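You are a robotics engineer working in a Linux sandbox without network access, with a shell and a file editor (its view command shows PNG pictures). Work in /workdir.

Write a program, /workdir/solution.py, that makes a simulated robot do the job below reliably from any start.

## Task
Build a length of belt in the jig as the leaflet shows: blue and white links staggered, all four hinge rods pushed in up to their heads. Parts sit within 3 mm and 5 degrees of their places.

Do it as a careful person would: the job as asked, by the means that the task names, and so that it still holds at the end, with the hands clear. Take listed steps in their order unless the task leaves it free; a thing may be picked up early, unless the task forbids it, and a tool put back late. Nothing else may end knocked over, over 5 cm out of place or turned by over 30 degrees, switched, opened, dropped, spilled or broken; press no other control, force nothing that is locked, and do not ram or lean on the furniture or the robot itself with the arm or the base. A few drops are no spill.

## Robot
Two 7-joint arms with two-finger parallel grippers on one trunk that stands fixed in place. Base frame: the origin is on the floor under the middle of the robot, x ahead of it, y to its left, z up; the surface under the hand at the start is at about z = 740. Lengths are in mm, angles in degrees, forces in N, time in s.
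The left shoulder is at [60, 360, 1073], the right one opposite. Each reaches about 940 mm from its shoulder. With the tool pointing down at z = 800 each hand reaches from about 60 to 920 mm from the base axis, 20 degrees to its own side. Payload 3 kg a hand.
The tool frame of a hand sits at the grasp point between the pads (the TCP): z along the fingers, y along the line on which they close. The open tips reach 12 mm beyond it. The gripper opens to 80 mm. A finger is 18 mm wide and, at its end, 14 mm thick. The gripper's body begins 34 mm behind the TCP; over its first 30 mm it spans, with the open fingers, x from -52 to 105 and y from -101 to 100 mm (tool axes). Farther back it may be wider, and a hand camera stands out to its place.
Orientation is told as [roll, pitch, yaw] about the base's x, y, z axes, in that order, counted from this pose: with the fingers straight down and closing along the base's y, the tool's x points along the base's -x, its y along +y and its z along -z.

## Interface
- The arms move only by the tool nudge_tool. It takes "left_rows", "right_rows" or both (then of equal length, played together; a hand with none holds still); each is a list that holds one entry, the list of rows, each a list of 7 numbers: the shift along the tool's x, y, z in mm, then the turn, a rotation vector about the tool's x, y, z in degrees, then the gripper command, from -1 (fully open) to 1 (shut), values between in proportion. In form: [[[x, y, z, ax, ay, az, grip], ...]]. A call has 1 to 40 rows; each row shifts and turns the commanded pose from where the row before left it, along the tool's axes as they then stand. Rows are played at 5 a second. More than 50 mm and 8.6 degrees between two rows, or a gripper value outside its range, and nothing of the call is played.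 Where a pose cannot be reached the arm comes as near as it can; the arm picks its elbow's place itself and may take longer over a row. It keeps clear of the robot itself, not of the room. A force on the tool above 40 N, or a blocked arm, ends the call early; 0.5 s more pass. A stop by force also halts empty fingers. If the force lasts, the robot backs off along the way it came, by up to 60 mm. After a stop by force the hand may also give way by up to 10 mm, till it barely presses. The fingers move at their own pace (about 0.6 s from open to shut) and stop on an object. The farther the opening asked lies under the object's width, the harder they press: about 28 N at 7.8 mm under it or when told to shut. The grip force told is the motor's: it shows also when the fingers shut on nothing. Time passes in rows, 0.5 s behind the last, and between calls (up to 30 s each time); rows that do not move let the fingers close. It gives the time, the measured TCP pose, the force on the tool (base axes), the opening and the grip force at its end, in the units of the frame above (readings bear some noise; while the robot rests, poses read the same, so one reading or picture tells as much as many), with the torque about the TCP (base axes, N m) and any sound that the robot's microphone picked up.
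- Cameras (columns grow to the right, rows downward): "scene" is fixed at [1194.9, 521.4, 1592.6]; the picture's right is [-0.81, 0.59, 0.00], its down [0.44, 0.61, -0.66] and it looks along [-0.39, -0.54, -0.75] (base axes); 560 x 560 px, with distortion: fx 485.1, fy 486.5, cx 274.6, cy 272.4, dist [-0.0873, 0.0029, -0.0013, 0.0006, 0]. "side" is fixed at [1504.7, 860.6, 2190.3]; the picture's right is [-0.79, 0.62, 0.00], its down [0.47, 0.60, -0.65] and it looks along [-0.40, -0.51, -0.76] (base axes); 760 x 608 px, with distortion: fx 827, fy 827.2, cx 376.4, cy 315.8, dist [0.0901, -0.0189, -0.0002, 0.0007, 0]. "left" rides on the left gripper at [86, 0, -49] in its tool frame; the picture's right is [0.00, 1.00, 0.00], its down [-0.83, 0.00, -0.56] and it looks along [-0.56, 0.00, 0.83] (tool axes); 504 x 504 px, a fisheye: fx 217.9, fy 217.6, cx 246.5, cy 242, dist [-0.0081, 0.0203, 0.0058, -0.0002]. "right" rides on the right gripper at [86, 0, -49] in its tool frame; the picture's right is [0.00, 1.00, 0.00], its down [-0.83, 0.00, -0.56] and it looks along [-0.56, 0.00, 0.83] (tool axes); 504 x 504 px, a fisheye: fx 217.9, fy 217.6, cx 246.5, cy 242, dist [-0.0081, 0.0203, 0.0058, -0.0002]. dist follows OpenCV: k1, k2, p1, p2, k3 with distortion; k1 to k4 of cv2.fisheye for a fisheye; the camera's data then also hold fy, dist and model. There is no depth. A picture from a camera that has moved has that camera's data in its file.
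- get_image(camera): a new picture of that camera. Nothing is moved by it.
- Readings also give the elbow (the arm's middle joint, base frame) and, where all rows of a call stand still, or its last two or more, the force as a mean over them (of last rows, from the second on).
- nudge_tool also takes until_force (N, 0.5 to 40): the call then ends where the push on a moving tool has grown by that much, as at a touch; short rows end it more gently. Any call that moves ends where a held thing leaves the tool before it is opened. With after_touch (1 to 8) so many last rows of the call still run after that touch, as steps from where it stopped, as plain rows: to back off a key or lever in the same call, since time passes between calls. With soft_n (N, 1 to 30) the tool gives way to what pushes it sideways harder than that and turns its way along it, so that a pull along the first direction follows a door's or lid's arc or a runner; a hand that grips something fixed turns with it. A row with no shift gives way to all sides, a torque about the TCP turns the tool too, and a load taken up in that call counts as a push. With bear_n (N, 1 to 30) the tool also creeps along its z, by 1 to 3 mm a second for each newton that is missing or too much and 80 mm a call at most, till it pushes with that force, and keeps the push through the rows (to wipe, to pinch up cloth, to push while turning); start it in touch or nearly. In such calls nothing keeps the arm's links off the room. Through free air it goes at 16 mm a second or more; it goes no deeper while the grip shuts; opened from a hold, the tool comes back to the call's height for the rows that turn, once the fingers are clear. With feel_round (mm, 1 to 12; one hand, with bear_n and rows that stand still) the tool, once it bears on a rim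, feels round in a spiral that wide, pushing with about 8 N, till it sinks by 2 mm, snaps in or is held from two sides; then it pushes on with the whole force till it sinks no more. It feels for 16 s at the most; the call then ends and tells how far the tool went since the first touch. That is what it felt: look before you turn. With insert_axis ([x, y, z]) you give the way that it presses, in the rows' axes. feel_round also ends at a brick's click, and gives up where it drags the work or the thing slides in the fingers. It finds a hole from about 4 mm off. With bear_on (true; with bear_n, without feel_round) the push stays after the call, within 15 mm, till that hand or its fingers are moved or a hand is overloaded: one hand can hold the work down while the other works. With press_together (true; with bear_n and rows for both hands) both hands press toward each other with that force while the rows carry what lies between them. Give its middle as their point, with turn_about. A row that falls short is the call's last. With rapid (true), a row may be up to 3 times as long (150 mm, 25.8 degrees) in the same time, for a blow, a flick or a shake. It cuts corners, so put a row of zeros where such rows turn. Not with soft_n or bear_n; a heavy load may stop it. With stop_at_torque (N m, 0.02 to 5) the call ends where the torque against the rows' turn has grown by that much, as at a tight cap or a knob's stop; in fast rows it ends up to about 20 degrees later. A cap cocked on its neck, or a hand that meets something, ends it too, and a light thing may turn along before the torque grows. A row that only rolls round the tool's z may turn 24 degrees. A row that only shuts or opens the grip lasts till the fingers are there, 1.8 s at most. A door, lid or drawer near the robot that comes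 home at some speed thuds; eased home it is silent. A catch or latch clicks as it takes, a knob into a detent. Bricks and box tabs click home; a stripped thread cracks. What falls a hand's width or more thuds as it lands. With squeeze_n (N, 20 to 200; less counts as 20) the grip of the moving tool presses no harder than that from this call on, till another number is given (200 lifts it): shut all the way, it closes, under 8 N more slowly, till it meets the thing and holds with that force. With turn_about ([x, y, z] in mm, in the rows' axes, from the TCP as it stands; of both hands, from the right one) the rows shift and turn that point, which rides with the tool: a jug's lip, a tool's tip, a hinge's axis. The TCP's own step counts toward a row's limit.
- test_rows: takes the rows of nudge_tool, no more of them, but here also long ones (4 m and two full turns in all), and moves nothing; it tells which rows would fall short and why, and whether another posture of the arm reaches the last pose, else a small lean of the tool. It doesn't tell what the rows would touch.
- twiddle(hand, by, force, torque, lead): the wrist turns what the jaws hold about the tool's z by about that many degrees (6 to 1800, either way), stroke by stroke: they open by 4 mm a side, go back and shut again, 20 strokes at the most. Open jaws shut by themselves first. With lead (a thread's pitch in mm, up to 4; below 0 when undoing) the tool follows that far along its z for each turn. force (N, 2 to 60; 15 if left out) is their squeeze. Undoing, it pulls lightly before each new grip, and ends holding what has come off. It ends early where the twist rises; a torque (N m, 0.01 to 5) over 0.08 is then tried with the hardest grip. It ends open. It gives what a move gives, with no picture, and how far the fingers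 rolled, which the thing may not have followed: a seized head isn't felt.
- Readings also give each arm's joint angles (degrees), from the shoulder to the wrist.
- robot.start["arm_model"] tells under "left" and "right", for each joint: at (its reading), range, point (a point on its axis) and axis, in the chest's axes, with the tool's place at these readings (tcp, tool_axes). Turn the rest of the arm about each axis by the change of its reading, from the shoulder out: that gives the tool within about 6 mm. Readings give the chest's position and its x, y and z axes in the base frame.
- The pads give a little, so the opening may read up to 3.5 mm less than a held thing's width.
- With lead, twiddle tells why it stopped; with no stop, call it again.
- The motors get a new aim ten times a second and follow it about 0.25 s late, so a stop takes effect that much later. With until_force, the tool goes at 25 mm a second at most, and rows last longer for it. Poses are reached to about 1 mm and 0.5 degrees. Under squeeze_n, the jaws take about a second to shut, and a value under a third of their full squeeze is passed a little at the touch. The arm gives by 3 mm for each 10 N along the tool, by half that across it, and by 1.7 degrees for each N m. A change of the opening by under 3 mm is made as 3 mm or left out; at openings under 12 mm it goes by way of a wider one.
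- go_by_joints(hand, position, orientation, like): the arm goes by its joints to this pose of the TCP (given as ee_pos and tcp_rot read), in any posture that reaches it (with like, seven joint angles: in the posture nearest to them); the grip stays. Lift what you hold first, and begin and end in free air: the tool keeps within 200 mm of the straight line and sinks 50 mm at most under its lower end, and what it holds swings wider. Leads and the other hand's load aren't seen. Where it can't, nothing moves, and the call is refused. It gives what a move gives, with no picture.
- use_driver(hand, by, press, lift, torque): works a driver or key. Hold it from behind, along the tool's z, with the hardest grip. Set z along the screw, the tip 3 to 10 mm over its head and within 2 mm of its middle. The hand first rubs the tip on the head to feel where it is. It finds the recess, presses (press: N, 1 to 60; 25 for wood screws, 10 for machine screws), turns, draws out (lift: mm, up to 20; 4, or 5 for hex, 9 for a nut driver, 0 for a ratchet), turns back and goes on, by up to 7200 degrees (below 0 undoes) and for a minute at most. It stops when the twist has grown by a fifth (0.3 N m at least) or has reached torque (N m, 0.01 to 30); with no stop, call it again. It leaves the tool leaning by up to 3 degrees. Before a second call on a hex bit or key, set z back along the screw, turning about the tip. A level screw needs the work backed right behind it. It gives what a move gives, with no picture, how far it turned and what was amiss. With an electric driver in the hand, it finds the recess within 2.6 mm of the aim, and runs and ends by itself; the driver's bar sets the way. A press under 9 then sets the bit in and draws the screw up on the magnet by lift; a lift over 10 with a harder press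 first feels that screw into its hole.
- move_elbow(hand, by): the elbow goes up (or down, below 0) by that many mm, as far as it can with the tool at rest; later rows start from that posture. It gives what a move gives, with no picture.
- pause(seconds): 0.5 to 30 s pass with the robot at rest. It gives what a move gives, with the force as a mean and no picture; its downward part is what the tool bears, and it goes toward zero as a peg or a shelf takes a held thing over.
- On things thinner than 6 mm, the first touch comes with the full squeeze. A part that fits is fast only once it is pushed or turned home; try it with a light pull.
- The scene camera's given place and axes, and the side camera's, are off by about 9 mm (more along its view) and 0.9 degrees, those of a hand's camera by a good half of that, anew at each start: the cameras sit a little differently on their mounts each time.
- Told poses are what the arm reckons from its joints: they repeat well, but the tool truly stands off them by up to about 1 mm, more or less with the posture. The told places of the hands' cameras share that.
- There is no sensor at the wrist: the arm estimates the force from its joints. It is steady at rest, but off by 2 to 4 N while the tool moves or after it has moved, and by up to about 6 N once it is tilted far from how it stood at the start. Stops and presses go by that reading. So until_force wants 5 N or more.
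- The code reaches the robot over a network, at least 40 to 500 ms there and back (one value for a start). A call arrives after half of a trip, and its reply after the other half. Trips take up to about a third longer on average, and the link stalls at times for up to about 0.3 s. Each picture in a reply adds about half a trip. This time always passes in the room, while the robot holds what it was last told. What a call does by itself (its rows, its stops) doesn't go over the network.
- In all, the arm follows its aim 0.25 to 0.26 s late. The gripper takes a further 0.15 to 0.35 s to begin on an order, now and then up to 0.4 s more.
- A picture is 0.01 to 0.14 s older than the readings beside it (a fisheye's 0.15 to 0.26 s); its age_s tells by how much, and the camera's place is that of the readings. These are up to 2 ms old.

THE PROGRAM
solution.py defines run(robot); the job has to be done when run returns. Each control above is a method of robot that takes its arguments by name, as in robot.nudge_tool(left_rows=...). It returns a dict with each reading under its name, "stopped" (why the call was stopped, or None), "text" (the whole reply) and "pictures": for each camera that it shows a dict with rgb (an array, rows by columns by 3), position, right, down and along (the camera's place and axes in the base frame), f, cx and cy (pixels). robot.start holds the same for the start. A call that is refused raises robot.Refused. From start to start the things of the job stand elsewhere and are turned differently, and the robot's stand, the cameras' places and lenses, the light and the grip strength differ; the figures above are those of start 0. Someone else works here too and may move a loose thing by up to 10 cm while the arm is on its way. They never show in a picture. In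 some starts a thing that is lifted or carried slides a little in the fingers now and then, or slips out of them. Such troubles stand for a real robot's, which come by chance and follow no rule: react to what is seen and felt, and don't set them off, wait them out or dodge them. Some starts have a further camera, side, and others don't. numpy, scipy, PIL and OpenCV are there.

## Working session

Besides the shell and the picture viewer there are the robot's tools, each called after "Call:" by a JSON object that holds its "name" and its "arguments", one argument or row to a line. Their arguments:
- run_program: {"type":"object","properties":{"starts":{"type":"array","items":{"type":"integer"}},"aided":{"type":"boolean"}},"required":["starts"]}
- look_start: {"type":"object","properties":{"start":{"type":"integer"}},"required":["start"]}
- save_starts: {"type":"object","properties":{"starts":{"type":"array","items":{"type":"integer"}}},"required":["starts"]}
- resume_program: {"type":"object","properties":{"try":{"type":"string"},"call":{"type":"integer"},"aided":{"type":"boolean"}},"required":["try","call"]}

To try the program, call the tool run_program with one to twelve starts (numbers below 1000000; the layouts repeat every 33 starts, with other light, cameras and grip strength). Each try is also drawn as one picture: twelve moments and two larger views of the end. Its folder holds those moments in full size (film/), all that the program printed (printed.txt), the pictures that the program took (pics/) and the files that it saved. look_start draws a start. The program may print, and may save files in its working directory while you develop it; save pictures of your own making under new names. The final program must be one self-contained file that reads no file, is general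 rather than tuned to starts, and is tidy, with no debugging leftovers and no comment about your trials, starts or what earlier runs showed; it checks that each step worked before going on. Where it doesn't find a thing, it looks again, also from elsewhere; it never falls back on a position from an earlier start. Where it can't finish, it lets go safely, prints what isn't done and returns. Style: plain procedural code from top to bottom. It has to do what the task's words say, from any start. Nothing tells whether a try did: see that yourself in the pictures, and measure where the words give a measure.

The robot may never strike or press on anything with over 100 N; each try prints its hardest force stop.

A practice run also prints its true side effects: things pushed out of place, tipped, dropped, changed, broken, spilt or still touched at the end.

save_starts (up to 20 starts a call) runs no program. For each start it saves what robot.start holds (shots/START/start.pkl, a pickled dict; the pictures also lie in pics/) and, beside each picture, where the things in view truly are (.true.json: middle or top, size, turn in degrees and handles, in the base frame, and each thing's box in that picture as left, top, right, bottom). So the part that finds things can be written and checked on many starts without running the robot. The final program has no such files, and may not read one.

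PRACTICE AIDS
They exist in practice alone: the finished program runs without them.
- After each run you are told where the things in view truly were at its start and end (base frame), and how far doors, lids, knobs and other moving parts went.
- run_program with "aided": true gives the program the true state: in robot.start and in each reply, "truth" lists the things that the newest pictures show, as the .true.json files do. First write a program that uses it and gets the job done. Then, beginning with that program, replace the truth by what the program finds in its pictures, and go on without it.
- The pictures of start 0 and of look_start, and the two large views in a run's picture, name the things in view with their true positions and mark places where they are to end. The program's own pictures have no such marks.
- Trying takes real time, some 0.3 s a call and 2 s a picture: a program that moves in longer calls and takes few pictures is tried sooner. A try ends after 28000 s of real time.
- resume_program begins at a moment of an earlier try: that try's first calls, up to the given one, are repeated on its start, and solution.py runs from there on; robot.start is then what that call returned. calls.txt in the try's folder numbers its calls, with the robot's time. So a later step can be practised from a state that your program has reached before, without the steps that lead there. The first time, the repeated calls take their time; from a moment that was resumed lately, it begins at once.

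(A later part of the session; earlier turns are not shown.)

```bash
cd /workdir; cat dev/p4_task.py
```

```text
# ---------------------------------------------------------------- handling the parts

# What the fingers read on a link's rib, across a white link and on a rod's head.
GRIP_WIDTHS = {"blue": (3.5, 9), "white": (3.5, 9), "on end": (3.5, 9), "on back": (45, 52), "on rib": (45, 52),
               "rod": (9, 13.5)}


def forget(cell, part):
    cell.loose = [other for other in cell.loose if other is not part]


def surroundings(cell, but=None):
    return screens(cell) + [(part.kind, part.pose) for part in cell.loose if part is not but]


def look_about(cell, hand, kind, middle):
    """Looks for a lacking part near this point from three sides: on the bench, then on top of the other things."""
    views = []
    for twist in (-40, -130, 50):
        if kind in lacking(cell):
            views.append(look_at(cell, hand, np.r_[middle[:2], TABLE + 15], 190, twist))
            take_stock(cell, views[-1:])
    if kind in lacking(cell):
        others = surroundings(cell)
        solids = [place(pose, corners) for name, pose in others if name != "leaflet"
                  for corners in SHAPES[name]["solids"]]
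        ground = relief(solids + [place(pose, BOUNDS["rest"]) for _, pose in cell.rests])
        finds = find_overturned(views, others) if kind == "white" else []
        if not any(quality > 0.6 for _, _, quality in finds):
            finds.append((kind, *find_fallen(views, kind, middle, ground, others)))
        kind, pose, quality = max(finds, key=lambda find: find[2])
        FALLEN.append(dict(views=[view["number"] for view in views], kind='white' if kind in OVERTURNED else kind, middle=middle, others=others, rests=cell.rests, call=len(CALLS), found=(pose, quality)))  #DBG
        log(cell, hand, "FALLEN", kind, quality, *([] if pose is None else [pose[:3, 3], yaw_of(pose), tilt_of(pose)]))  #DBG
        if quality > 0.5:
            cell.loose.append(SimpleNamespace(kind=kind, pose=pose, score=quality, misses=0))


def find_again(cell, hand, part):
    """Looks for a part that is not where it was: nearby, then all over the bench."""
    log(cell, hand, "FIND AGAIN", part.kind, part.pose[:3, 3])  #DBG
    forget(cell, part)
    look_about(cell, hand, needed_as(part), place(part.pose, BOUNDS[part.kind].mean(0)))
    survey(cell)


def close_fit(cell, view, part):
    """The pose of a loose part in a close picture, and the quality of the fit."""
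    others, rod = surroundings(cell, part), part.kind == "rod"
    poses = [part.pose @ flat(0, 0, 0, turn) for turn in (0, -4, 4, -8, 8)]
    if rod:
        poses += [pose @ flat(8 - ROD_TIP, 0, 0, 180) for pose in poses]
    radius = 12 if rod else 6 if part.pose[2, 3] > TABLE + 3 else 28
    level = best_fit([view], part.kind, poses, radius, others, ROLLING if rod else LEVEL)
    aslant = fit([view], part.kind, level[0], TUMBLING if rod else LOOSE, others)
    mark(cell, view, part.kind, (aslant if level[1] < min(0.55, aslant[1] - 0.1) else level)[0])  #DBG
    log(cell, view["hand"], "close", part.kind, level[0][:3, 3], yaw_of(level[0]), "moved", apart(level[0], part.pose), level[1], "aslant", (inv(level[0]) @ aslant[0])[:3, 3], turn_of(inv(level[0]) @ aslant[0]), aslant[1])  #DBG
    return aslant if level[1] < min(0.55, aslant[1] - 0.1) else level


def let_go(cell, hand, opening=None):
    """Opens the fingers, unless told otherwise just enough to free what they hold, and lifts the hand."""
    set_fingers(cell, hand, opening or max(cell.reading[hand + "_opening"] + 10, 22))
    rise(cell, hand, 45)


def pick_up(cell, part, plan):
    """Looks at the part from just above it and grips it; tells whether the hand holds it."""
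    hand = plan.hand
    cell.opening[hand] = max(plan.opening, 44)
    part.misses += 1
    if not travel(cell, hand, raised(plan.start @ plan.grip, 45), [plan.start @ plan.grip], part):
        return False
    pose, quality = close_fit(cell, look(cell, hand), part)
    if quality < 0.5 or part.misses > 4:
        cell.doubted.append(part)
        find_again(cell, hand, part)
        return False
    start, shifted, part.pose = pose @ inv(part.pose) @ plan.start, apart(pose, part.pose), pose
    if shifted > 10:
        return False
    cell.opening[hand] = plan.opening
    settle(cell, hand, start @ flat(0, 0, 35 if part.kind in OVERTURNED else 19) @ plan.grip, 0.7)
    left = creep(cell, hand, start @ plan.grip)
    log(cell, hand, "down", left, measured(cell, hand)[:3, 3] - (start @ plan.grip)[:3, 3])  #DBG
    if left < 3.5 and GRIP_WIDTHS[part.kind][0] < set_fingers(cell, hand, 0) < GRIP_WIDTHS[part.kind][1]:
        log(cell, hand, "gripped", cell.reading[hand + "_opening"], cell.reading[hand + "_grasp_force"], cell.reading[hand + "_wrist_force"])  #DBG
        part.grip, part.misses = plan.hold, 0
        return True
    log(cell, hand, "MISSED", cell.reading[hand + "_opening"])  #DBG
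    MISSED.append(start @ plan.grip)
    let_go(cell, hand, plan.opening)
    return False


def carry(cell, hand, part, goal, work):
    """Carries the held part to the goal, or as low over it as is clear; tells whether it got there."""
    for repeat in range(3):
        if holding(cell, hand):
            if travel(cell, hand, goal @ part.grip, [pose @ part.grip for pose in work], part):
                return holding(cell, hand)
            set_fingers(cell, hand, 0)
    return False


def see_in_hand(cell, view, part):
    """Measures how the part sits in the fingers, for it may have slid; tells whether it is seen there."""
    pose = view["tool"] @ inv(part.grip)
    if part.kind == "rod":
        view = dict(view, gripper=gripper_planes(18))
        poses = [tipped_as_seen(view, pose @ flat(0, 0, up)) for up in (0, -3, -6, 3)]
        near = fit([view], "rod", poses[0], (1, 1, 1, 0.01, 0.01, 0.7))
        far = near if near[1] > 0.45 else best_fit([view], "rod", poses, 9, (), (2, 1, 2, 0.01, 0.01, 0.7), 4)
    else:
        poses = [pose @ frame((0, 0, rib), (0, tip, 0)) @ flat(0, 0, -21)
                 for rib in (21, 17) for tip in range(-24, 25, 4)]
        near = fit([view], part.kind, pose, (3, 1.5, 2, 1.5, 3, 1.5))
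        far = near if near[1] > 0.6 else best_fit([view], part.kind, poses, 14, (), LOOSE, 5)
    found, quality = far if far[1] > near[1] + 0.1 else near
    if part.kind == "rod":
        found = tipped_as_seen(view, found)
    mark(cell, view, part.kind, found)  #DBG
    log(cell, view["hand"], "in hand", part.kind, (inv(pose) @ found)[:3, 3], turn_of(inv(pose) @ found), near[1], far[1])  #DBG
    if quality < (0.25 if part.kind == "rod" else 0.35):        # glare may hide much of a rod's shaft
        return False
    part.grip = inv(found) @ view["tool"]
    return holding(cell, view["hand"])


def set_down(cell, hand, part, spot):
    """Sets the held part down on this spot; where it has tipped or got elsewhere, it is looked for."""
    upright = part.kind not in OVERTURNED
    if carry(cell, hand, part, raised(spot, 36), [spot]):
        if upright:
            see_in_hand(cell, look(cell, hand), part)
        settle(cell, hand, raised(spot, 12) @ part.grip, 1)
    if holding(cell, hand):
        creep(cell, hand, raised(cell.aim[hand], (spot @ part.grip)[2, 3] - 1 - cell.aim[hand][2, 3]))
    part.pose = measured(cell, hand) @ inv(part.grip)
    placed = upright and holding(cell, hand) and apart(part.pose, spot) < 4
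    log(cell, hand, "set down" if placed else "LOST", part.kind, part.pose[:3, 3], place(inv(cell.jig), part.pose[:3, 3]))  #DBG
    let_go(cell, hand)
    if placed:
        part.pose = spot
    else:
        find_again(cell, hand, part)


# ---------------------------------------------------------------- the links

def lay_link(cell, hand, part, end):
    """Lowers the held link into the jig, steering by the link and the jig in one picture; tells whether it is in."""
    if not carry(cell, hand, part, raised(end, 36), [end]):
        return False
    blocked = 0
    for attempt in range(7):
        view = look(cell, hand)
        if blocked == 2 or not see_in_hand(cell, view, part):
            break
        jig = jig_in(cell, view, [(part.kind, view["tool"] @ inv(part.grip))])
        goal = jig @ inv(cell.jig) @ end @ part.grip
        off = apart(view["tool"], raised(goal, 18))
        if off > 6:
            move(cell, hand, raised(goal, max(view["tool"][2, 3] - goal[2, 3], 18)), still=0)
            if creep(cell, hand, raised(goal, 18), 12, 5) > 5:
                break
        if settle(cell, hand, raised(goal, 18)) and off < 2:
            creep(cell, hand, raised(goal, -0.3), 7, 2)
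            log(cell, hand, "lowered", measured(cell, hand)[:3, 3] - goal[:3, 3], cell.reading[hand + "_wrist_force"])  #DBG
            if holding(cell, hand) and measured(cell, hand)[2, 3] - goal[2, 3] < 2:
                cell.opening[hand] = 16
                move(cell, hand, raised(cell.aim[hand], 0.9), still=4)      # so that the fingers don't drag the link
                rise(cell, hand, 45)
                return True
            blocked += 1
            move(cell, hand, raised(goal, 18), 5)
    return False


def seated(cell, view, jig, k):
    """Whether the picture shows a link lying properly in place k."""
    kind, x, y = LINK_PLACES[k]
    goal = jig @ flat(x, y, 0)
    pose, quality = fit([view], kind, goal, (2, 2, 2, 2, 2, 2), screens(cell, goal))
    error = inv(goal) @ pose
    mark(cell, view, kind, pose)  #DBG
    log(cell, view["hand"], "SEAT", k, error[:3, 3], turn_of(error), quality)  #DBG
    return quality > 0.45 and norm(error[:3, 3]) < 2.8 and norm(turn_of(error)) < 4


def check_links(cell, hand, places, twists):
    """Looks at laid links from one side after another; one that is not seen in its place counts as loose again."""
    for twist in twists:
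        if places:
            middle = place(cell.jig, [(*LINK_PLACES[k][1:], 14) for k in places]).mean(0)
            view = look_at(cell, hand, middle, 130, twist) if twist else look(cell, hand)
            jig = jig_in(cell, view)
            places = [k for k in places if not seated(cell, view, jig, k)]
    for k in places:
        cell.laid.remove(k)
        kind, x, y = LINK_PLACES[k]
        find_again(cell, hand, SimpleNamespace(kind=kind, pose=cell.jig @ flat(x, y, 0)))


def check_belt(cell):
    """Looks whether the laid links that no rod holds yet are still in their places."""
    free = [k for k in cell.laid if all(abs(LINK_PLACES[k][2] - y) > PITCH for y in cell.gaps)]
    check_links(cell, cell.last_hand, free, (-40, -130, 50))


def choose_link(cell, k):
    """The link to handle next and its plan; one that lies awkwardly is first brought to a better spot."""
    kind, x, y = LINK_PLACES[k]
    links = [part for part in cell.loose if part.kind in CELLS]
    fallen = [part for part in links if part.pose[2, 3] > TABLE + 3][:1]
    goal, solids = cell.jig @ flat(x, y, 0), obstacles(cell, *fallen)
    for part in fallen or links:
        astray = part.kind in OVERTURNED or (fallen and part.kind != kind)
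        if astray or plan_transfers([part.pose], part.pose, solids)[0].cost > 140:
            plan = plan_fetch(part.kind, part.pose, cell.jig, cell.jig, obstacles(cell, part))
            if plan.cost < np.inf:
                return part, plan
    links = [part for part in fallen or links if part.kind == kind]
    *plans, ideal = plan_transfers([part.pose for part in links] + [goal], goal, solids)
    ranks = [plan.cost + 5 * part.misses - 20 * part.score for part, plan in zip(links, plans)]
    for part, plan in ((links[n], plans[n]) for n in np.argsort(ranks)):
        if plan.cost > ideal.cost + 50:
            plan = cheapest([plan, plan_fetch(kind, part.pose, goal, cell.jig, obstacles(cell, part))])
        if plan.cost < np.inf:
            return part, plan
    return None, None


def lay_next_link(cell):
    """One go at the first empty place; tells whether there was a link to try."""
    k = min(set(range(len(LINK_PLACES))) - set(cell.laid))
    part, plan = choose_link(cell, k)
    if part is None:
        return False
    hand = cell.last_hand = plan.hand
    log(cell, hand, "PLAN", k, part.kind, part.pose[:3, 3], "cost", plan.cost, turn_of(plan.grip @ DOWN), plan.grip[0, 3], "to", plan.end[:3, 3])  #DBG
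    if not pick_up(cell, part, plan):
        return True
    if plan.end[2, 3] < TABLE + JIG_HEIGHT / 2:
        set_down(cell, hand, part, plan.end)
    elif lay_link(cell, hand, part, plan.end):
        forget(cell, part)
        cell.laid.append(k)
        check_links(cell, hand, [k], (None, -40, -130))
    else:
        blocked, solids, link = holding(cell, hand), obstacles(cell, part), measured(cell, hand) @ inv(part.grip)
        spots = free_spots(part.kind, link, plan.end, cell.jig, solids)
        set_down(cell, hand, part, best_spot(hand, measured(cell, hand), part.grip, spots, solids)[0])
        if blocked:
            check_belt(cell)
    return True


# ---------------------------------------------------------------- the rods

# Where a rod's tip butts against a knuckle, the rod is tried again, turned by these angles about its head.
PECKS = [(0, 0), (0, 0), (-1, 0), (1, 0), (0, 1), (0, -1), (-1, 1), (-1, -1), (1, 1), (1, -1), (-2, 0), (2, 0)]


def line_up(cell, hand, part, hinge):
    """Sets the held rod on the hinge line, its tip just before the belt; gives that line as the camera sees it."""
    for repeat in range(5):
        view = look(cell, hand)
        if not see_in_hand(cell, view, part):
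            return None
        seen = jig_in(cell, view) @ inv(cell.jig) @ hinge
        tip = place(inv(seen) @ view["tool"] @ inv(part.grip), (-ROD_TIP, 0, 0))
        log(cell, hand, "tip", tip)  #DBG
        if tip[0] > 8:
            move(cell, hand, seen @ flat(ROD_TIP + tip[0], 0, 0) @ part.grip, still=0)
        settle(cell, hand, seen @ flat(ROD_TIP, 0, 0) @ part.grip, 0.4)
        if norm(tip) < 2:
            break
    return seen


def inside_belt(view, part):
    """Whether the far half of the held rod is out of sight, as it is in the hinge but not on top of the belt."""
    return shaft_seen(view, view["tool"] @ inv(part.grip), [flat(x, 0, 0) for x in range(-150, -110, 4)]).mean() < 0


def thread_rod(cell, hand, part, hinge):
    """Feeds the held rod more than half-way into the hinge; gives how far it then sticks out, or None."""
    if not carry(cell, hand, part, hinge @ flat(ROD_TIP + 18, 0, 0), [hinge @ flat(x, 0, 0) for x in THREADING]):
        return None
    gap, seen = ROD_TIP, hinge
    for peck in PECKS:
        if gap == ROD_TIP:
            seen = line_up(cell, hand, part, hinge)
        if seen is None or not holding(cell, hand):
            break
        grip = frame(turn=(0, *peck)) @ part.grip
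        settle(cell, hand, seen @ flat(gap, 0, 0) @ grip, 0.4)
        gap = LET_GO + creep(cell, hand, seen @ flat(LET_GO, 0, 0) @ grip, 9, 2.5)
        log(cell, hand, "threading", peck, gap, (inv(seen) @ measured(cell, hand) @ inv(grip))[:3, 3], cell.reading[hand + "_wrist_force"])  #DBG
        far_enough = gap < LET_GO + 20 and holding(cell, hand)
        if far_enough and inside_belt(look(cell, hand), part):
            return gap
        log(cell, hand, "NOT IN", far_enough)  #DBG
        gap = ROD_TIP if far_enough or gap > ROD_TIP - 20 else gap + 12
        move(cell, hand, seen @ flat(gap, 0, 0) @ grip, 4)
    if holding(cell, hand) and gap < ROD_TIP:
        move(cell, hand, seen @ flat(ROD_TIP, 0, 0) @ part.grip, 5)
    return None


def measure_rod(cell, hand, y):
    """Looks how far the rod at this hinge sticks out, and notes it; tells whether there is one."""
    head = place(cell.jig, (ROD_HOME + cell.gaps.pop(y, 60), y, 7))
    for twist in (None, -40, -130, 50):
        view = look_at(cell, hand, head, 120, twist) if twist else look(cell, hand)
        hinge = jig_in(cell, view) @ flat(ROD_HOME, y, 7)
        poses = [hinge @ frame((gap, 0, -sag * (gap + 50) / 57), (0, sag, 0))
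                 for gap in np.arange(-4, ROD_TIP - 15, 3) for sag in (0, 1.5)[:1 + (gap > 40)]]
        pose, quality = best_fit([view], "rod", poses, 1, screens(cell), (5, 1, 1, 0.01, 0.5, 0.5), 5)
        mark(cell, view, "rod", pose)  #DBG
        log(cell, hand, "ROD GAP", y, (inv(hinge) @ pose)[:3, 3], quality)  #DBG
        if quality > 0.45:
            cell.gaps[y] = (inv(hinge) @ pose)[0, 3]
            return True
    return False


def start_rod(cell, y):
    """One go at putting a rod into this hinge, a fallen one first; tells whether there was a rod to try."""
    hinge, rods = cell.jig @ flat(ROD_HOME, y, 7), [part for part in cell.loose if part.kind == "rod"]
    plan = cheapest(plan_rod([rod], hinge, obstacles(cell, rod)) for rod in rods if not on_rest(rod.pose))
    if plan.cost == np.inf:
        plan = plan_rod(rods, hinge, obstacles(cell))
    if plan.cost == np.inf:
        return False
    hand, part, cell.last_hand = plan.hand, plan.part, plan.hand
    log(cell, hand, "PLAN ROD", y, part.pose[:3, 3], plan.cost, "roll", turn_of(inv(hinge) @ plan.end)[0], turn_of(HALF_TURN @ plan.grip @ DOWN))  #DBG
    if not pick_up(cell, part, plan):
        return True
    gap = thread_rod(cell, hand, part, plan.end)
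    if gap is None and holding(cell, hand):
        set_down(cell, hand, part, part.pose)
        return True
    part.pose = measured(cell, hand) @ inv(part.grip)
    forget(cell, part)
    set_fingers(cell, hand, 24)
    if gap is None:
        rise(cell, hand, 45)
        if not (abs(place(inv(hinge), part.pose[:3, 3]))[1:].max() < 5 and measure_rod(cell, hand, y)):
            find_again(cell, hand, part)
    else:
        move(cell, hand, frame(25 * hinge[:3, 0]) @ cell.aim[hand], 8)
        cell.gaps[y] = gap
    return True


def push_rod(cell, y):
    """Pushes on the head of the rod in this hinge with the shut fingers; tells whether there was a way to try."""
    hinge, first, last = cell.jig @ flat(ROD_HOME, y, 7), cell.gaps[y] + 12, -2.5 - 2 * min(cell.strokes[y], 2)
    choices = list(itertools.product((5, 14, 22, 30), ROLLS, (180, 0)))
    plan = plan_stroke(hinge, first, last, head_push, choices, obstacles(cell), cell.last_hand)
    if plan.cost == np.inf:
        return False
    hand, behind, home = plan.hand, hinge @ flat(first, 0, 0) @ plan.grip, hinge @ flat(last, 0, 0) @ plan.grip
    cell.opening[hand], cell.last_hand = 0, hand
    if travel(cell, hand, behind, [behind, home]):
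        settle(cell, hand, behind, 0.7)
        cell.gaps[y] = max(last + creep(cell, hand, home, 10 + 2 * cell.strokes[y], 2), 0)
        log(cell, hand, "pushed", (inv(hinge) @ measured(cell, hand) @ inv(plan.grip))[:3, 3], cell.reading[hand + "_wrist_force"])  #DBG
        move(cell, hand, frame(15 * hinge[:3, 0]) @ cell.aim[hand], 5, 0)
        rise(cell, hand, 45)
    return True


def draw_rod_back(cell, y):
    """Draws a rod that has jammed back by its head, so that the links settle; tells whether there was a way to try."""
    hinge, first = cell.jig @ flat(ROD_HOME, y, 7), max(cell.gaps[y], 15)
    choices = list(itertools.product((8, 14, 22), ROLLS, [4]))
    plan = plan_stroke(hinge, first, max(LET_GO, first + 20), head_grip, choices, obstacles(cell), cell.last_hand)
    if plan.cost == np.inf:
        return False
    hand, (start, end) = plan.hand, (hinge @ flat(x, 0, 0) @ plan.grip for x in (first, max(LET_GO, first + 20)))
    cell.opening[hand], cell.last_hand = 24, hand
    if travel(cell, hand, raised(start, 25), [start, end]):
        if creep(cell, hand, start) < 3:
            set_fingers(cell, hand, 0)
            cell.gaps[y] += max(LET_GO - first, 20) - creep(cell, hand, end, 25)
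            log(cell, hand, "DRAWN", cell.gaps[y], cell.reading[hand + "_opening"])  #DBG
        let_go(cell, hand, 24)
    return True


def finish_rod(cell, y):
    """One stroke on the rod in this hinge, then a look at it; tells whether there was a way to try."""
    jammed = cell.strokes[y] % 3 == 2 and cell.gaps[y] > 3
    if cell.strokes[y] == 7 or not (draw_rod_back(cell, y) if jammed else push_rod(cell, y)):
        return False
    cell.strokes[y] += 1
    for other in HINGES if len(cell.gaps) == len(HINGES) else [y]:
        head = cell.jig @ flat(ROD_HOME + cell.gaps[other], other, 7)
        if not measure_rod(cell, cell.last_hand, other):
            find_again(cell, cell.last_hand, SimpleNamespace(kind="rod", pose=head))
    return True


# ---------------------------------------------------------------- the job

def open_hinges(cell):
    return [y for y in HINGES if cell.gaps.get(y, ROD_TIP) > 1]


def try_next_step(cell):
    """One go at the first of the leaflet's steps that is not done; tells whether there was a way to try it."""
    y = open_hinges(cell)[0]
    if len(cell.laid) == len(LINK_PLACES) and y not in cell.gaps:
        check_belt(cell)
    if len(cell.laid) < len(LINK_PLACES):
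        return lay_next_link(cell)
    return finish_rod(cell, y) if y in cell.gaps else start_rod(cell, y)


def build_belt(cell):
    """Works through the steps; one that didn't work comes up again, and when it is stuck it surveys the bench anew."""
    surveys = 0
    for attempt in range(60):
        if not open_hinges(cell) or surveys > 3:
            return
        if not try_next_step(cell):
            cell.loose, cell.doubted, surveys = [], [], surveys + 1
            survey(cell)
            for kind in lacking(cell):
                look_about(cell, HANDS[surveys % 2], kind, cell.jig[:3, 3])


def stand_clear(cell):
    """Lowers and lets go of whatever a hand still holds, and parks both hands."""
    for hand in HANDS:
        if holding(cell, hand):
            creep(cell, hand, raised(cell.aim[hand], TABLE + 13 - cell.aim[hand][2, 3]))
            let_go(cell, hand)
    for hand in HANDS:
        park(cell, hand)


def run(robot):
    ARMS.update({hand: read_arm(robot.start, hand) for hand in HANDS})
    cell = SimpleNamespace(robot=robot, reading=robot.start, opening=dict.fromkeys(HANDS, 80), last_hand=HANDS[0],
                           jig=None, leaflet=None, rests=[], loose=[], doubted=[], laid=[], gaps={},
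                           strokes=dict.fromkeys(HINGES, 0))
    cell.aim = {hand: measured(cell, hand) for hand in HANDS}
    cell.told_mount = {hand: inv(cell.aim[hand]) @ camera_pose(robot.start["pictures"][hand]) for hand in HANDS}
    cell.mount = dict(cell.told_mount)
    try:
        if get_bearings(cell):
            build_belt(cell)
        else:
            print("Not done: the jig was not found.")
    except robot.Refused as refusal:
        print("Given up, for the robot refused a move:", refusal)
    stand_clear(cell)
    for k, (kind, _, _) in enumerate(LINK_PLACES):
        if k not in cell.laid:
            print(f"Not done: the {kind} link of row {k // 2 + 1} is not in its place.")
    for y in open_hinges(cell):
        print(f"Not done: the rod behind row {HINGES.index(y) + 1} is not pushed home.")
```

```bash
cd /workdir; cat dev/p3_robot.py; cat dev/p9_debug.py; cat dev/build.py
```

```text
# ---------------------------------------------------------------- moving the hands

LOW_THINGS = np.array([[0, 0, 1, -TABLE - 28]])     # a part may lie anywhere on the bench
TALL_THINGS = np.array([[0, 0, 1, -TABLE - 270]])   # and the leaflet may stand anywhere, till it is found


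def measured(cell, hand):
    pose = frame(cell.reading[hand + "_ee_pos"])
    pose[:3, :3] = Rotation.from_euler("xyz", cell.reading[hand + "_tcp_rot"], degrees=True).as_matrix()
    return pose @ DOWN


def apart(a, b):
    """The distance between two poses; a degree counts as a millimetre."""
    return max(norm(a[:3, 3] - b[:3, 3]), norm(turn_of(inv(a) @ b)))


def play(cell, hand, poses, still=2, **limits):
    """Takes the hand through the poses, one a row; tells whether nothing stopped it."""
    poses = np.array([cell.aim[hand], *poses])
    rows = [[*step[:3, 3], *turn_of(step)] for step in inv(poses[:-1]) @ poses[1:]] + [[0] * 6] * still
    rows = [[float(value) for value in row] + [1 - cell.opening[hand] / 40] for row in rows]
    for first in range(0, len(rows), 40):
        cell.reading = cell.robot.nudge_tool(**{hand + "_rows": [rows[first:first + 40]]}, **limits)
        if cell.reading["stopped"] or "out of reach" in cell.reading["text"]:  #DBG
            log(cell, hand, "STOP", (cell.reading["stopped"] or "out of reach")[:70], measured(cell, hand)[:3, 3], poses[-1][:3, 3], cell.reading[hand + "_wrist_force"])  #DBG
        if cell.reading["stopped"]:
            cell.aim[hand] = measured(cell, hand)
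            return False
    fell_short = "out of reach" in cell.reading["text"] and apart(poses[-1], measured(cell, hand)) > 3
    cell.aim[hand] = measured(cell, hand) if fell_short else poses[-1]
    return True


def line(cell, hand, goal, step):
    change = inv(cell.aim[hand]) @ goal
    shift, turn = change[:3, 3], turn_of(change)
    count = int(max(norm(shift) / step, norm(turn) / min(step, 6))) + 1
    return [cell.aim[hand] @ frame(shift * k / count, turn * k / count) for k in range(1, count + 1)]


def move(cell, hand, goal, step=15, still=2):
    return play(cell, hand, line(cell, hand, goal, step), still)


def rise(cell, hand, height):
    return move(cell, hand, raised(cell.aim[hand], height), 8, 0)


def creep(cell, hand, goal, force=8, step=3):
    """A slow, straight move that ends at a touch; gives the distance that is left."""
    play(cell, hand, line(cell, hand, goal, step), 1, until_force=force)
    return norm(goal[:3, 3] - measured(cell, hand)[:3, 3])


def settle(cell, hand, goal, tolerance=0.3):
    """Brings the measured pose onto the goal, against the friction of the joints; tells whether it came close."""
    going = move(cell, hand, goal)
    for repeat in range(5):
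        error = inv(measured(cell, hand)) @ goal
        if not (going and tolerance < apart(error, frame()) < 8):
            break
        going = move(cell, hand, cell.aim[hand] @ frame(0.8 * error[:3, 3], 0.8 * turn_of(error)), still=1)
    log(cell, hand, "settled", repeat, measured(cell, hand)[:3, 3] - goal[:3, 3], turn_of(measured(cell, hand) @ inv(goal)), "aim", cell.aim[hand][:3, 3] - goal[:3, 3])  #DBG
    close = going and apart(measured(cell, hand), goal) < 1.5
    cell.aim[hand] = goal if close else measured(cell, hand)
    return close


def set_fingers(cell, hand, opening):
    """Opens or shuts the fingers; gives the opening that they come to."""
    cell.opening[hand] = opening
    play(cell, hand, [], 4)
    return cell.reading[hand + "_opening"]


def holding(cell, hand):
    return cell.opening[hand] == 0 and cell.reading[hand + "_opening"] > 2.5


def fixtures(cell):
    """What stays where it is: the jig, the leaflet, the belt so far, the rods in it and the rod rest."""
    belt = [(LINK_PLACES[k][0], cell.jig @ flat(*LINK_PLACES[k][1:], 0)) for k in cell.laid]
    rods = [("rod", cell.jig @ flat(ROD_HOME + gap, y, 7)) for y, gap in cell.gaps.items()]
    return [("jig", cell.jig), ("leaflet", cell.leaflet)] + belt + rods + cell.rests


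def obstacles(cell, but=None):
    if cell.leaflet is None:
        return [TALL_THINGS]
    return solids_of(fixtures(cell) + [(part.kind, part.pose) for part in cell.loose if part is not but])


def follow(cell, hand, poses, angles, solids, carried):
    """Goes along a route by the joints, in strides as long as are clear; tells whether nothing stopped it."""
    here = 0
    while here < len(poses) - 1:
        for there in range(min(here + 16, len(poses) - 1), here, -1):
            stride = np.linspace(angles[here], angles[there], 3 * (there - here))
            if lift_needed(hand, stride, solids, carried).max() < 2:
                break
        turns = Rotation.from_matrix((poses[there] @ DOWN)[:3, :3]).as_euler("xyz", degrees=True)
        try:
            cell.reading = cell.robot.go_by_joints(hand=hand, position=poses[there, :3, 3].tolist(),
                                                   orientation=turns.tolist(), like=angles[there].tolist())
            cell.aim[hand] = measured(cell, hand) if cell.reading["stopped"] else poses[there]
            log(cell, hand, "  stride", here, there, len(poses) - 1, measured(cell, hand)[:3, 3] - poses[there, :3, 3], np.array(cell.reading[hand + "_joint angles"]) - angles[there], ("STOP " + cell.reading["stopped"][:70]) if cell.reading["stopped"] else "")  #DBG
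        except cell.robot.Refused:
            import sys; log(cell, hand, "  REFUSED", here, there, poses[there, :3, 3], angles[there], str(sys.exc_info()[1])[:160])  #DBG
            play(cell, hand, [*line(cell, hand, poses[here], 15), *poses[here + 1:there + 1]], 0)
        if cell.reading["stopped"]:
            return False
        here = there
    return True


def travel(cell, hand, goal, work=(), part=None):
    """Brings the hand to the goal, or as low over it as is clear; tells whether nothing stopped it.

    The other hand makes way, and the elbow is set for the poses of the work with the part.
    """
    other = HANDS[hand == "left"]
    if apart(goal, parking(hand)) > 1:
        park(cell, other)
    half, held = cell.opening[hand] / 2 + 17, part if holding(cell, hand) else None
    carried = [box(-10, 10, -half, half, -10, 12)] + ([place(inv(held.grip), UNDERSIDES[held.kind])] if held else [])
    solids = obstacles(cell, held) + [LOW_THINGS]
    swing = min(SWINGS, key=lambda swing: effort(hand, work or [goal], obstacles(cell, part), [swing]).max())
    ends = np.array([cell.reading[hand + "_joint angles"], joints_for(hand, goal[None], swing)[0][0]])
    lift = max(lift_needed(hand, ends, solids, carried)[1], 0)
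    for berth in (16, 8, 0):
        if lift_needed(hand, ends, widened(solids, berth)[:2], carried).max() < 50:
            break
    solids = widened(solids, berth)
    poses, angles = route(hand, station(hand, cell.aim[hand], ends[0]), station(hand, goal, ends[1]), solids, carried)
    log(cell, hand, "travel", goal[:3, 3], yaw_of(goal), "rows", len(poses), "top", poses[:, 2, 3].max(), "swing", swing, "lift", lift, "berth", berth)  #DBG
    return (move(cell, hand, poses[0], 12, 0) and follow(cell, hand, poses, angles, solids, carried)
            and move(cell, hand, raised(goal, min(lift, poses[-1, 2, 3] - goal[2, 3]))))


def parking(hand):
    return tool_at(430, 500 * SIDE[hand], TABLE + 330, -15 * SIDE[hand])


def park(cell, hand):
    for repeat in range(3):
        if apart(cell.aim[hand], parking(hand)) > 20:
            travel(cell, hand, parking(hand))


# ---------------------------------------------------------------- looking

OVERVIEWS = [(500, 290, 0), (770, 230, 0), (420, 180, -100), (640, 450, 0), (700, 170, -130), (400, 480, 60)]


def camera_pose(picture):
    pose = frame(picture["position"])
    pose[:3, :3] = Rotation.from_matrix(np.array([picture[key] for key in ("right", "down", "along")]).T).as_matrix()
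    return pose


def view_of(cell, hand, picture):
    tool = measured(cell, hand)
    return dict(picture, image=picture["rgb"].astype(np.float32), hand=hand, tool=tool, eye=tool @ cell.mount[hand],
                gripper=gripper_planes(cell.reading[hand + "_opening"]), fields={})


def look(cell, hand):
    return view_of(cell, hand, cell.robot.get_image(camera=hand)["pictures"][hand])


def vantage(cell, hand, point, height, twist):
    """A pose within reach from which the hand's camera sees the point from about this height."""
    yaw, towards = heading_of(hand, point) + SIDE[hand] * twist, np.r_[unit((shoulder_of(hand) - point)[:2]), 0]
    choices = list(itertools.product((0, 20, -20, 40, -40), (0, 15), (0, 25, 50, 80, 120, 180), (0, 50, 120, 200)))
    poses = np.array([tool_at(*(point + back * towards + (0, 0, up)), yaw + turn, pitch)
                      for turn, pitch, back, up in choices]) @ frame((0.65 * height - 86, 0, 49 - height))
    angles, misses = joints_for(hand, poses, 0)
    costs = np.minimum(strain(hand, angles, misses), 500) + misses + abs(np.array(choices)) @ (0.5, 0.5, 0.6, 1)
    costs += 4 * np.maximum(lift_needed(hand, angles, obstacles(cell), [box(-10, 10, -57, 57, 0, 12)]) + 30, 0)
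    return poses[costs.argmin()]


def look_at(cell, hand, point, height, twist=-40):
    cell.opening[hand] = 80
    travel(cell, hand, vantage(cell, hand, point, height, twist))
    return look(cell, hand)


def overview(cell, hand, x, y, yaw):
    """A picture from high over the bench, where nothing is in the hand's way."""
    cell.opening[hand] = 80
    travel(cell, hand, tool_at(x, SIDE[hand] * y, TABLE + 325, SIDE[hand] * yaw))
    return look(cell, hand)


def screens(cell, but=None):
    """The fixed things that may hide a part."""
    return [(kind, pose) for kind, pose in fixtures(cell) if kind in SHAPES and (but is None or apart(pose, but) > 10)]


def jig_in(cell, view, others=()):
    """The jig's pose as this picture shows it, if it shows enough of it; else its known pose."""
    others = screens(cell, cell.jig) + list(others)
    pose, quality = max((fit([view], "jig", raised(cell.jig, height), (2, 2, 1.5, 0.2, 0.2, 0.4), others)
                         for height in (0, -1.5, 1.5)), key=lambda entry: entry[1])
    mark(cell, view, "jig", pose)  #DBG
    log(cell, view["hand"], "  jig", (inv(cell.jig) @ pose)[:3, 3], turn_of(inv(cell.jig) @ pose), quality)  #DBG
    return pose if quality > 0.4 else cell.jig


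def calibrate(cell, views, doubt):
    """Finds how the cameras sit on the hands and where the jig is, from pictures of the jig."""
    sightings, others, freedom = [], [("leaflet", cell.leaflet)], (5, 5, 5, 1, 1, 2)
    for view in views:
        pose, quality = max((best_fit([view], "jig", [raised(cell.jig, height)], 1.5 * doubt, others, freedom)
                             for height in np.linspace(-doubt, doubt, 9)), key=lambda entry: entry[1])
        pose, quality = fit([view], "jig", pose, freedom, others)
        log(cell, view["hand"], "sighting", pose[:3, 3], quality)  #DBG
        if quality > 0.4 and in_sight(view, place(pose, SHAPES["jig"]["points"]), others).mean() > 0.6:
            sightings.append((view, inv(view["eye"]) @ pose))

    def unpack(values):
        mounts = {hand: cell.told_mount[hand] @ frame(*change)
                  for hand, change in zip(HANDS, values[:12].reshape(2, 2, 3))}
        return mounts, flat(values[12], values[13], TABLE + JIG_HEIGHT, values[14])

    def errors(values):
        mounts, jig = unpack(values)
        terms = [values[:12] / np.tile((5, 5, 5, 0.5, 0.5, 0.5), 2)]
        for view, seen in sightings:
            miss, far = inv(jig) @ view["tool"] @ mounts[view["hand"]] @ seen, (norm(seen[:3, 3]) / 300) ** 2
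            terms += [miss[:3, 3] / (0.4 + 0.5 * far), turn_of(miss) / (0.12 + 0.12 * far)]
        return np.concatenate(terms)

    solution = least_squares(errors, np.r_[np.zeros(12), cell.jig[:2, 3], yaw_of(cell.jig)], loss="soft_l1")
    cell.mount, cell.jig = unpack(solution.x)
    log(cell, "", "calibrated", solution.x, "rms", np.sqrt(np.mean(solution.fun[12:] ** 2)))  #DBG
    for view in views:
        view["eye"] = view["tool"] @ cell.mount[view["hand"]]


def overlaps(a, b):
    """Whether two finds take up the same room, so that only one of them can be real."""
    cores = [place(part.pose, [(-x, 0, 0) for x in range(0, 160, 10)] if part.kind == "rod" else
                   [(x, 0, 7) for x in np.linspace(-1, 1, 7) * (12.5 * CELLS[part.kind] - 15)]) for part in (a, b)]
    return norm((cores[0][:, None] - cores[1])[..., :2], axis=2).min() < (14 if "rod" in (a.kind, b.kind) else 32)


def needed_as(part):
    return "white" if part.kind in OVERTURNED else part.kind


def lacking(cell):
    """The kinds of part of which fewer are known than are still needed."""
    needed = [kind for k, (kind, _, _) in enumerate(LINK_PLACES) if k not in cell.laid]
    needed += ["rod" for y in HINGES if y not in cell.gaps]
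    known = [needed_as(part) for part in cell.loose]
    return [kind for kind in ("blue", "rod", "white") if known.count(kind) < needed.count(kind)]


def take_stock(cell, views):
    """Adds the lacking parts that these pictures show on the bench to those that are known."""
    for kind in lacking(cell):
        finds, others = [], screens(cell)
        for view in views:
            found = find_rods(view, others) if kind == "rod" else find_links(view, kind, TABLE, others)
            finds += [(quality - norm(pose[:3, 3] - view["eye"][:3, 3]) / 2000, pose) for pose, quality in found]
        for score, pose in sorted(finds, key=lambda find: -find[0]):
            part = SimpleNamespace(kind=kind, pose=pose, score=score, misses=0)
            doubted = [other for other in cell.doubted if other.kind == kind and apart(other.pose, pose) < 10]
            if (kind in lacking(cell) and not doubted and not any(overlaps(part, known) for known in cell.loose)
                    and room_at(solids_of(fixtures(cell)[:2]), pose[:3, 3] + (0, 0, 3)) > 3):
                cell.loose.append(part)
                log(cell, "", "found", kind, pose[:3, 3], yaw_of(pose), score)  #DBG


def survey(cell, overviews=OVERVIEWS):
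    """Looks over the bench, from one place after another, till no part is lacking."""
    for first, hand in itertools.product(range(0, len(overviews), 2), HANDS):
        for x, y, yaw in overviews[first:first + 2]:
            if lacking(cell):
                take_stock(cell, [overview(cell, hand, x, y, yaw)])


def get_bearings(cell):
    """Finds the jig and the leaflet, calibrates the cameras and finds the parts; tells whether the jig was found."""
    views = [view_of(cell, hand, cell.reading["pictures"][hand]) for hand in HANDS]
    for first in range(0, len(OVERVIEWS), 2):
        views += [overview(cell, hand, *spot) for hand in HANDS for spot in OVERVIEWS[first:first + 2]]
        jig, quality = find_jig(views)
        if quality > 0.4:
            break
    else:
        return False
    cell.jig = flat(*jig[:2, 3], TABLE + JIG_HEIGHT, yaw_of(jig))
    cell.leaflet = find_leaflet(views, cell.jig)
    log(cell, "", "jig", jig[:3, 3], yaw_of(jig), quality, "leaflet", cell.leaflet[:3, 3], yaw_of(cell.leaflet))  #DBG
    close = [look_at(cell, hand, cell.jig[:3, 3], 150, twist) for hand in HANDS[::-1] for twist in (60, -40, -140)]
    for doubt in (16, 4):
        calibrate(cell, views + close, doubt)
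    cell.leaflet = find_leaflet(views, cell.jig)
    log(cell, "", "leaflet", cell.leaflet[:3, 3], yaw_of(cell.leaflet))  #DBG
    take_stock(cell, views[2:] + close[1::3])
    survey(cell, OVERVIEWS[2:])
    cell.rests = [("rest", part.pose) for part in cell.loose if part.kind == "rod" and on_rest(part.pose)]
    return True


import pickle, time, traceback
KEPT = []
T0 = time.time()
LOG = open("log.txt", "w") if __name__ != "offline" else None
CALLS = []
FALLEN = []


class Spy:
    def __init__(self, robot):
        self.inner, self.start, self.Refused = robot, robot.start, robot.Refused

    def __getattr__(self, name):
        def call(**arguments):
            reply = getattr(self.inner, name)(**arguments)
            CALLS.append((name, arguments, {k: v for k, v in reply.items() if k != "pictures"}))
            for text in reply["text"].split("\n"):
                if any(word in text for word in ("leant", "thud", "blocked", "left the", "sound", "click", "knock")):
                    print(f"{reply['clock']:.0f}s call {len(CALLS)} NOTE", text[:200], file=LOG, flush=True)
            return reply
        return call


def log(cell, hand, *items):
    def show(v):
        if isinstance(v, (float, np.floating)): return f"{v:.2f}"
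        if isinstance(v, np.ndarray): return "[" + " ".join(f"{x:.1f}" for x in v.ravel()) + "]"
        return str(v)
    print(f"{cell.reading['clock']:.0f}s c{len(CALLS)} #{len(KEPT)} {hand[:1]}", *map(show, items), file=LOG, flush=True)


def keep(cell, view):
    view["number"] = len(KEPT)
    KEPT.append(dict({k: v for k, v in view.items() if k not in ("image", "fields")}, marks=[], laid=list(cell.laid), jig=cell.jig, leaflet=cell.leaflet, clock=cell.reading["clock"]))


def mark(cell, view, kind, pose):
    KEPT[view["number"]]["marks"].append((kind, pose))


inner_run, inner_look = run, look


def look(cell, hand):
    view = inner_look(cell, hand)
    keep(cell, view)
    return view


def run(robot):
    try:
        inner_run(Spy(robot))
    finally:
        print("real time", round(time.time() - T0), "cpu", round(time.process_time()))
        pickle.dump(FALLEN, open("fallen.pkl", "wb"))
        pickle.dump(KEPT, open("views.pkl", "wb"))
        pickle.dump(({k: v for k, v in robot.start.items() if k != "pictures"}, CALLS), open("calls.pkl", "wb"))
import sys
final=len(sys.argv)>1 and sys.argv[1]=='final'
s=''.join(open(f'/workdir/dev/{p}.py').read() for p in ['p1_vision','p2_arm','p3_robot','p4_task'])
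if final: s=''.join(l for l in s.splitlines(True) if not l.rstrip().endswith('#DBG'))
else: s+=open('/workdir/dev/p9_debug.py').read()
if len(sys.argv)>1 and not final: s+=open(f'/workdir/dev/{sys.argv[1]}.py').read()
compile(s,'solution.py','exec'); open('/workdir/solution.py','w').write(s); print(len(s.splitlines()),'lines')
```

```bash
cd /workdir; ls runs/031_start427/pics | tail -130 | tr '\n' ' '; cat dev/mont.py; grep -n "get_image\|go_by" runs/031_start427/calls.txt | awk -F: '$1>380' | awk '{print $1,$2,$4}' | tr '\n' ';'
```

```text
437_left.json 437_left.png 442_left.json 442_left.png 452_left.json 452_left.png 457_left.json 457_left.png 462_left.json 462_left.png 469_left.json 469_left.png 472_left.json 472_left.png 477_left.json 477_left.png 487_left.json 487_left.png 491_left.json 491_left.png 499_left.json 499_left.png 507_left.json 507_left.png 511_left.json 511_left.png 518_left.json 518_left.png 522_left.json 522_left.png 537_left.json 537_left.png 552_left.json 552_left.png 559_left.json 559_left.png 566_left.json 566_left.png 571_left.json 571_left.png 578_left.json 578_left.png 593_left.json 593_left.png 600_left.json 600_left.png 616_left.json 616_left.png 623_left.json 623_left.png 638_left.json 638_left.png 645_left.json 645_left.png 661_left.json 661_left.png 668_left.json 668_left.png 675_left.json 675_left.png 678_left.json 678_left.png 685_left.json 685_left.png 701_left.json 701_left.png 708_left.json 708_left.png 715_left.json 715_left.png 725_left.json 725_left.png 732_left.json 732_left.png 740_left.json 740_left.png 742_left.json 742_left.png 757_left.json 757_left.png 764_left.json 764_left.png 771_left.json 771_left.png 778_left.json 778_left.png 793_left.json 793_left.png 800_left.json 800_left.png 807_left.json 807_left.png 813_left.json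 813_left.png 820_left.json 820_left.png 835_left.json 835_left.png 843_left.json 843_left.png 850_left.json 850_left.png 857_left.json 857_left.png 864_left.json 864_left.png 881_left.json 881_left.png 895_left.json 895_left.png 899_left.json 899_left.png 907_left.json 907_left.png 915_left.json 915_left.png 922_left.json 922_left.png 925_left.json 925_left.png 934_left.json 934_left.png 944_left.json 944_left.png 945_left.json 945_left.png 946_left.json 946_left.png 947_left.json 947_left.png import cv2,numpy as np,pickle,sys
def mont(ims,cols,out,sc=1):
    ims=[cv2.imread(f) if isinstance(f,str) else f for f in ims]
    ims=[cv2.resize(i,None,fx=sc,fy=sc,interpolation=cv2.INTER_CUBIC if sc>1 else cv2.INTER_AREA) for i in ims]
    while len(ims)%cols: ims.append(ims[0]*0)
    cv2.imwrite(out,np.vstack([np.hstack(ims[i:i+cols]) for i in range(0,len(ims),cols)]))
382:382 648.3 get_image;387:387 657.6 go_by_joints;389:389 659.4 get_image;392:392 662.6 get_image;396:396 674.9 get_image;400:400 682.8 go_by_joints;406:406 698.3 get_image;408:408 702.4 go_by_joints;410:410 704.2 get_image;412:412 710.1 go_by_joints;413:413 711.2 go_by_joints;415:415 713.7 get_image;420:420 722.9 go_by_joints;422:422 724.7 get_image;425:425 727.9 get_image;429:429 740.2 get_image;433:433 748.3 go_by_joints;439:439 763.9 get_image;441:441 768.8 go_by_joints;443:443 770.5 get_image;448:448 780.0 go_by_joints;450:450 781.7 get_image;458:458 791.5 get_image;462:462 796.2 get_image;469:469 804.5 get_image;473:473 808.9 get_image;487:487 826.5 get_image;502:502 845.2 get_image;509:509 853.4 get_image;516:516 861.6 get_image;520:520 866.3 get_image;527:527 874.5 get_image;542:542 893.4 get_image;549:549 901.7 get_image;564:564 920.4 get_image;571:571 928.6 get_image;586:586 947.5 get_image;593:593 955.7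 get_image;608:608 974.3 get_image;615:615 982.5 get_image;622:622 990.8 get_image;625:625 994.7 get_image;632:632 1003.0 get_image;647:647 1021.9 get_image;654:654 1030.2 get_image;661:661 1038.4 get_image;671:671 1050.8 get_image;678:678 1059.0 get_image;685:685 1067.3 get_image;687:687 1069.1 get_image;702:702 1088.0 get_image;709:709 1096.4 get_image;716:716 1104.6 get_image;723:723 1112.9 get_image;737:737 1130.6 get_image;744:744 1138.9 get_image;751:751 1147.2 get_image;757:757 1154.3 get_image;764:764 1162.6 get_image;779:779 1181.5 get_image;786:786 1189.8 get_image;793:793 1198.1 get_image;800:800 1206.4 get_image;807:807 1214.7 get_image;822:822 1234.8 go_by_joints;824:824 1236.6 get_image;835:835 1253.8 go_by_joints;837:837 1255.6 get_image;839:839 1260.1 go_by_joints;841:841 1261.9 get_image;847:847 1273.6 go_by_joints;849:849 1275.3 get_image;855:855 1286.9 go_by_joints;857:857 1288.7 get_image;862:862 1298.1 go_by_joints;864:864 1299.8 get_image;867:867 1303.1 get_image;875:875 1320.5 get_image;879:879 1328.4 go_by_joints;885:885 1344.2 get_image;886:886 1345.2 get_image;887:887 1346.2 get_image;888:888 1347.3 get_image;890:890 1351.7 go_by_joints;891:891 1353.5 go_by_joints;
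```

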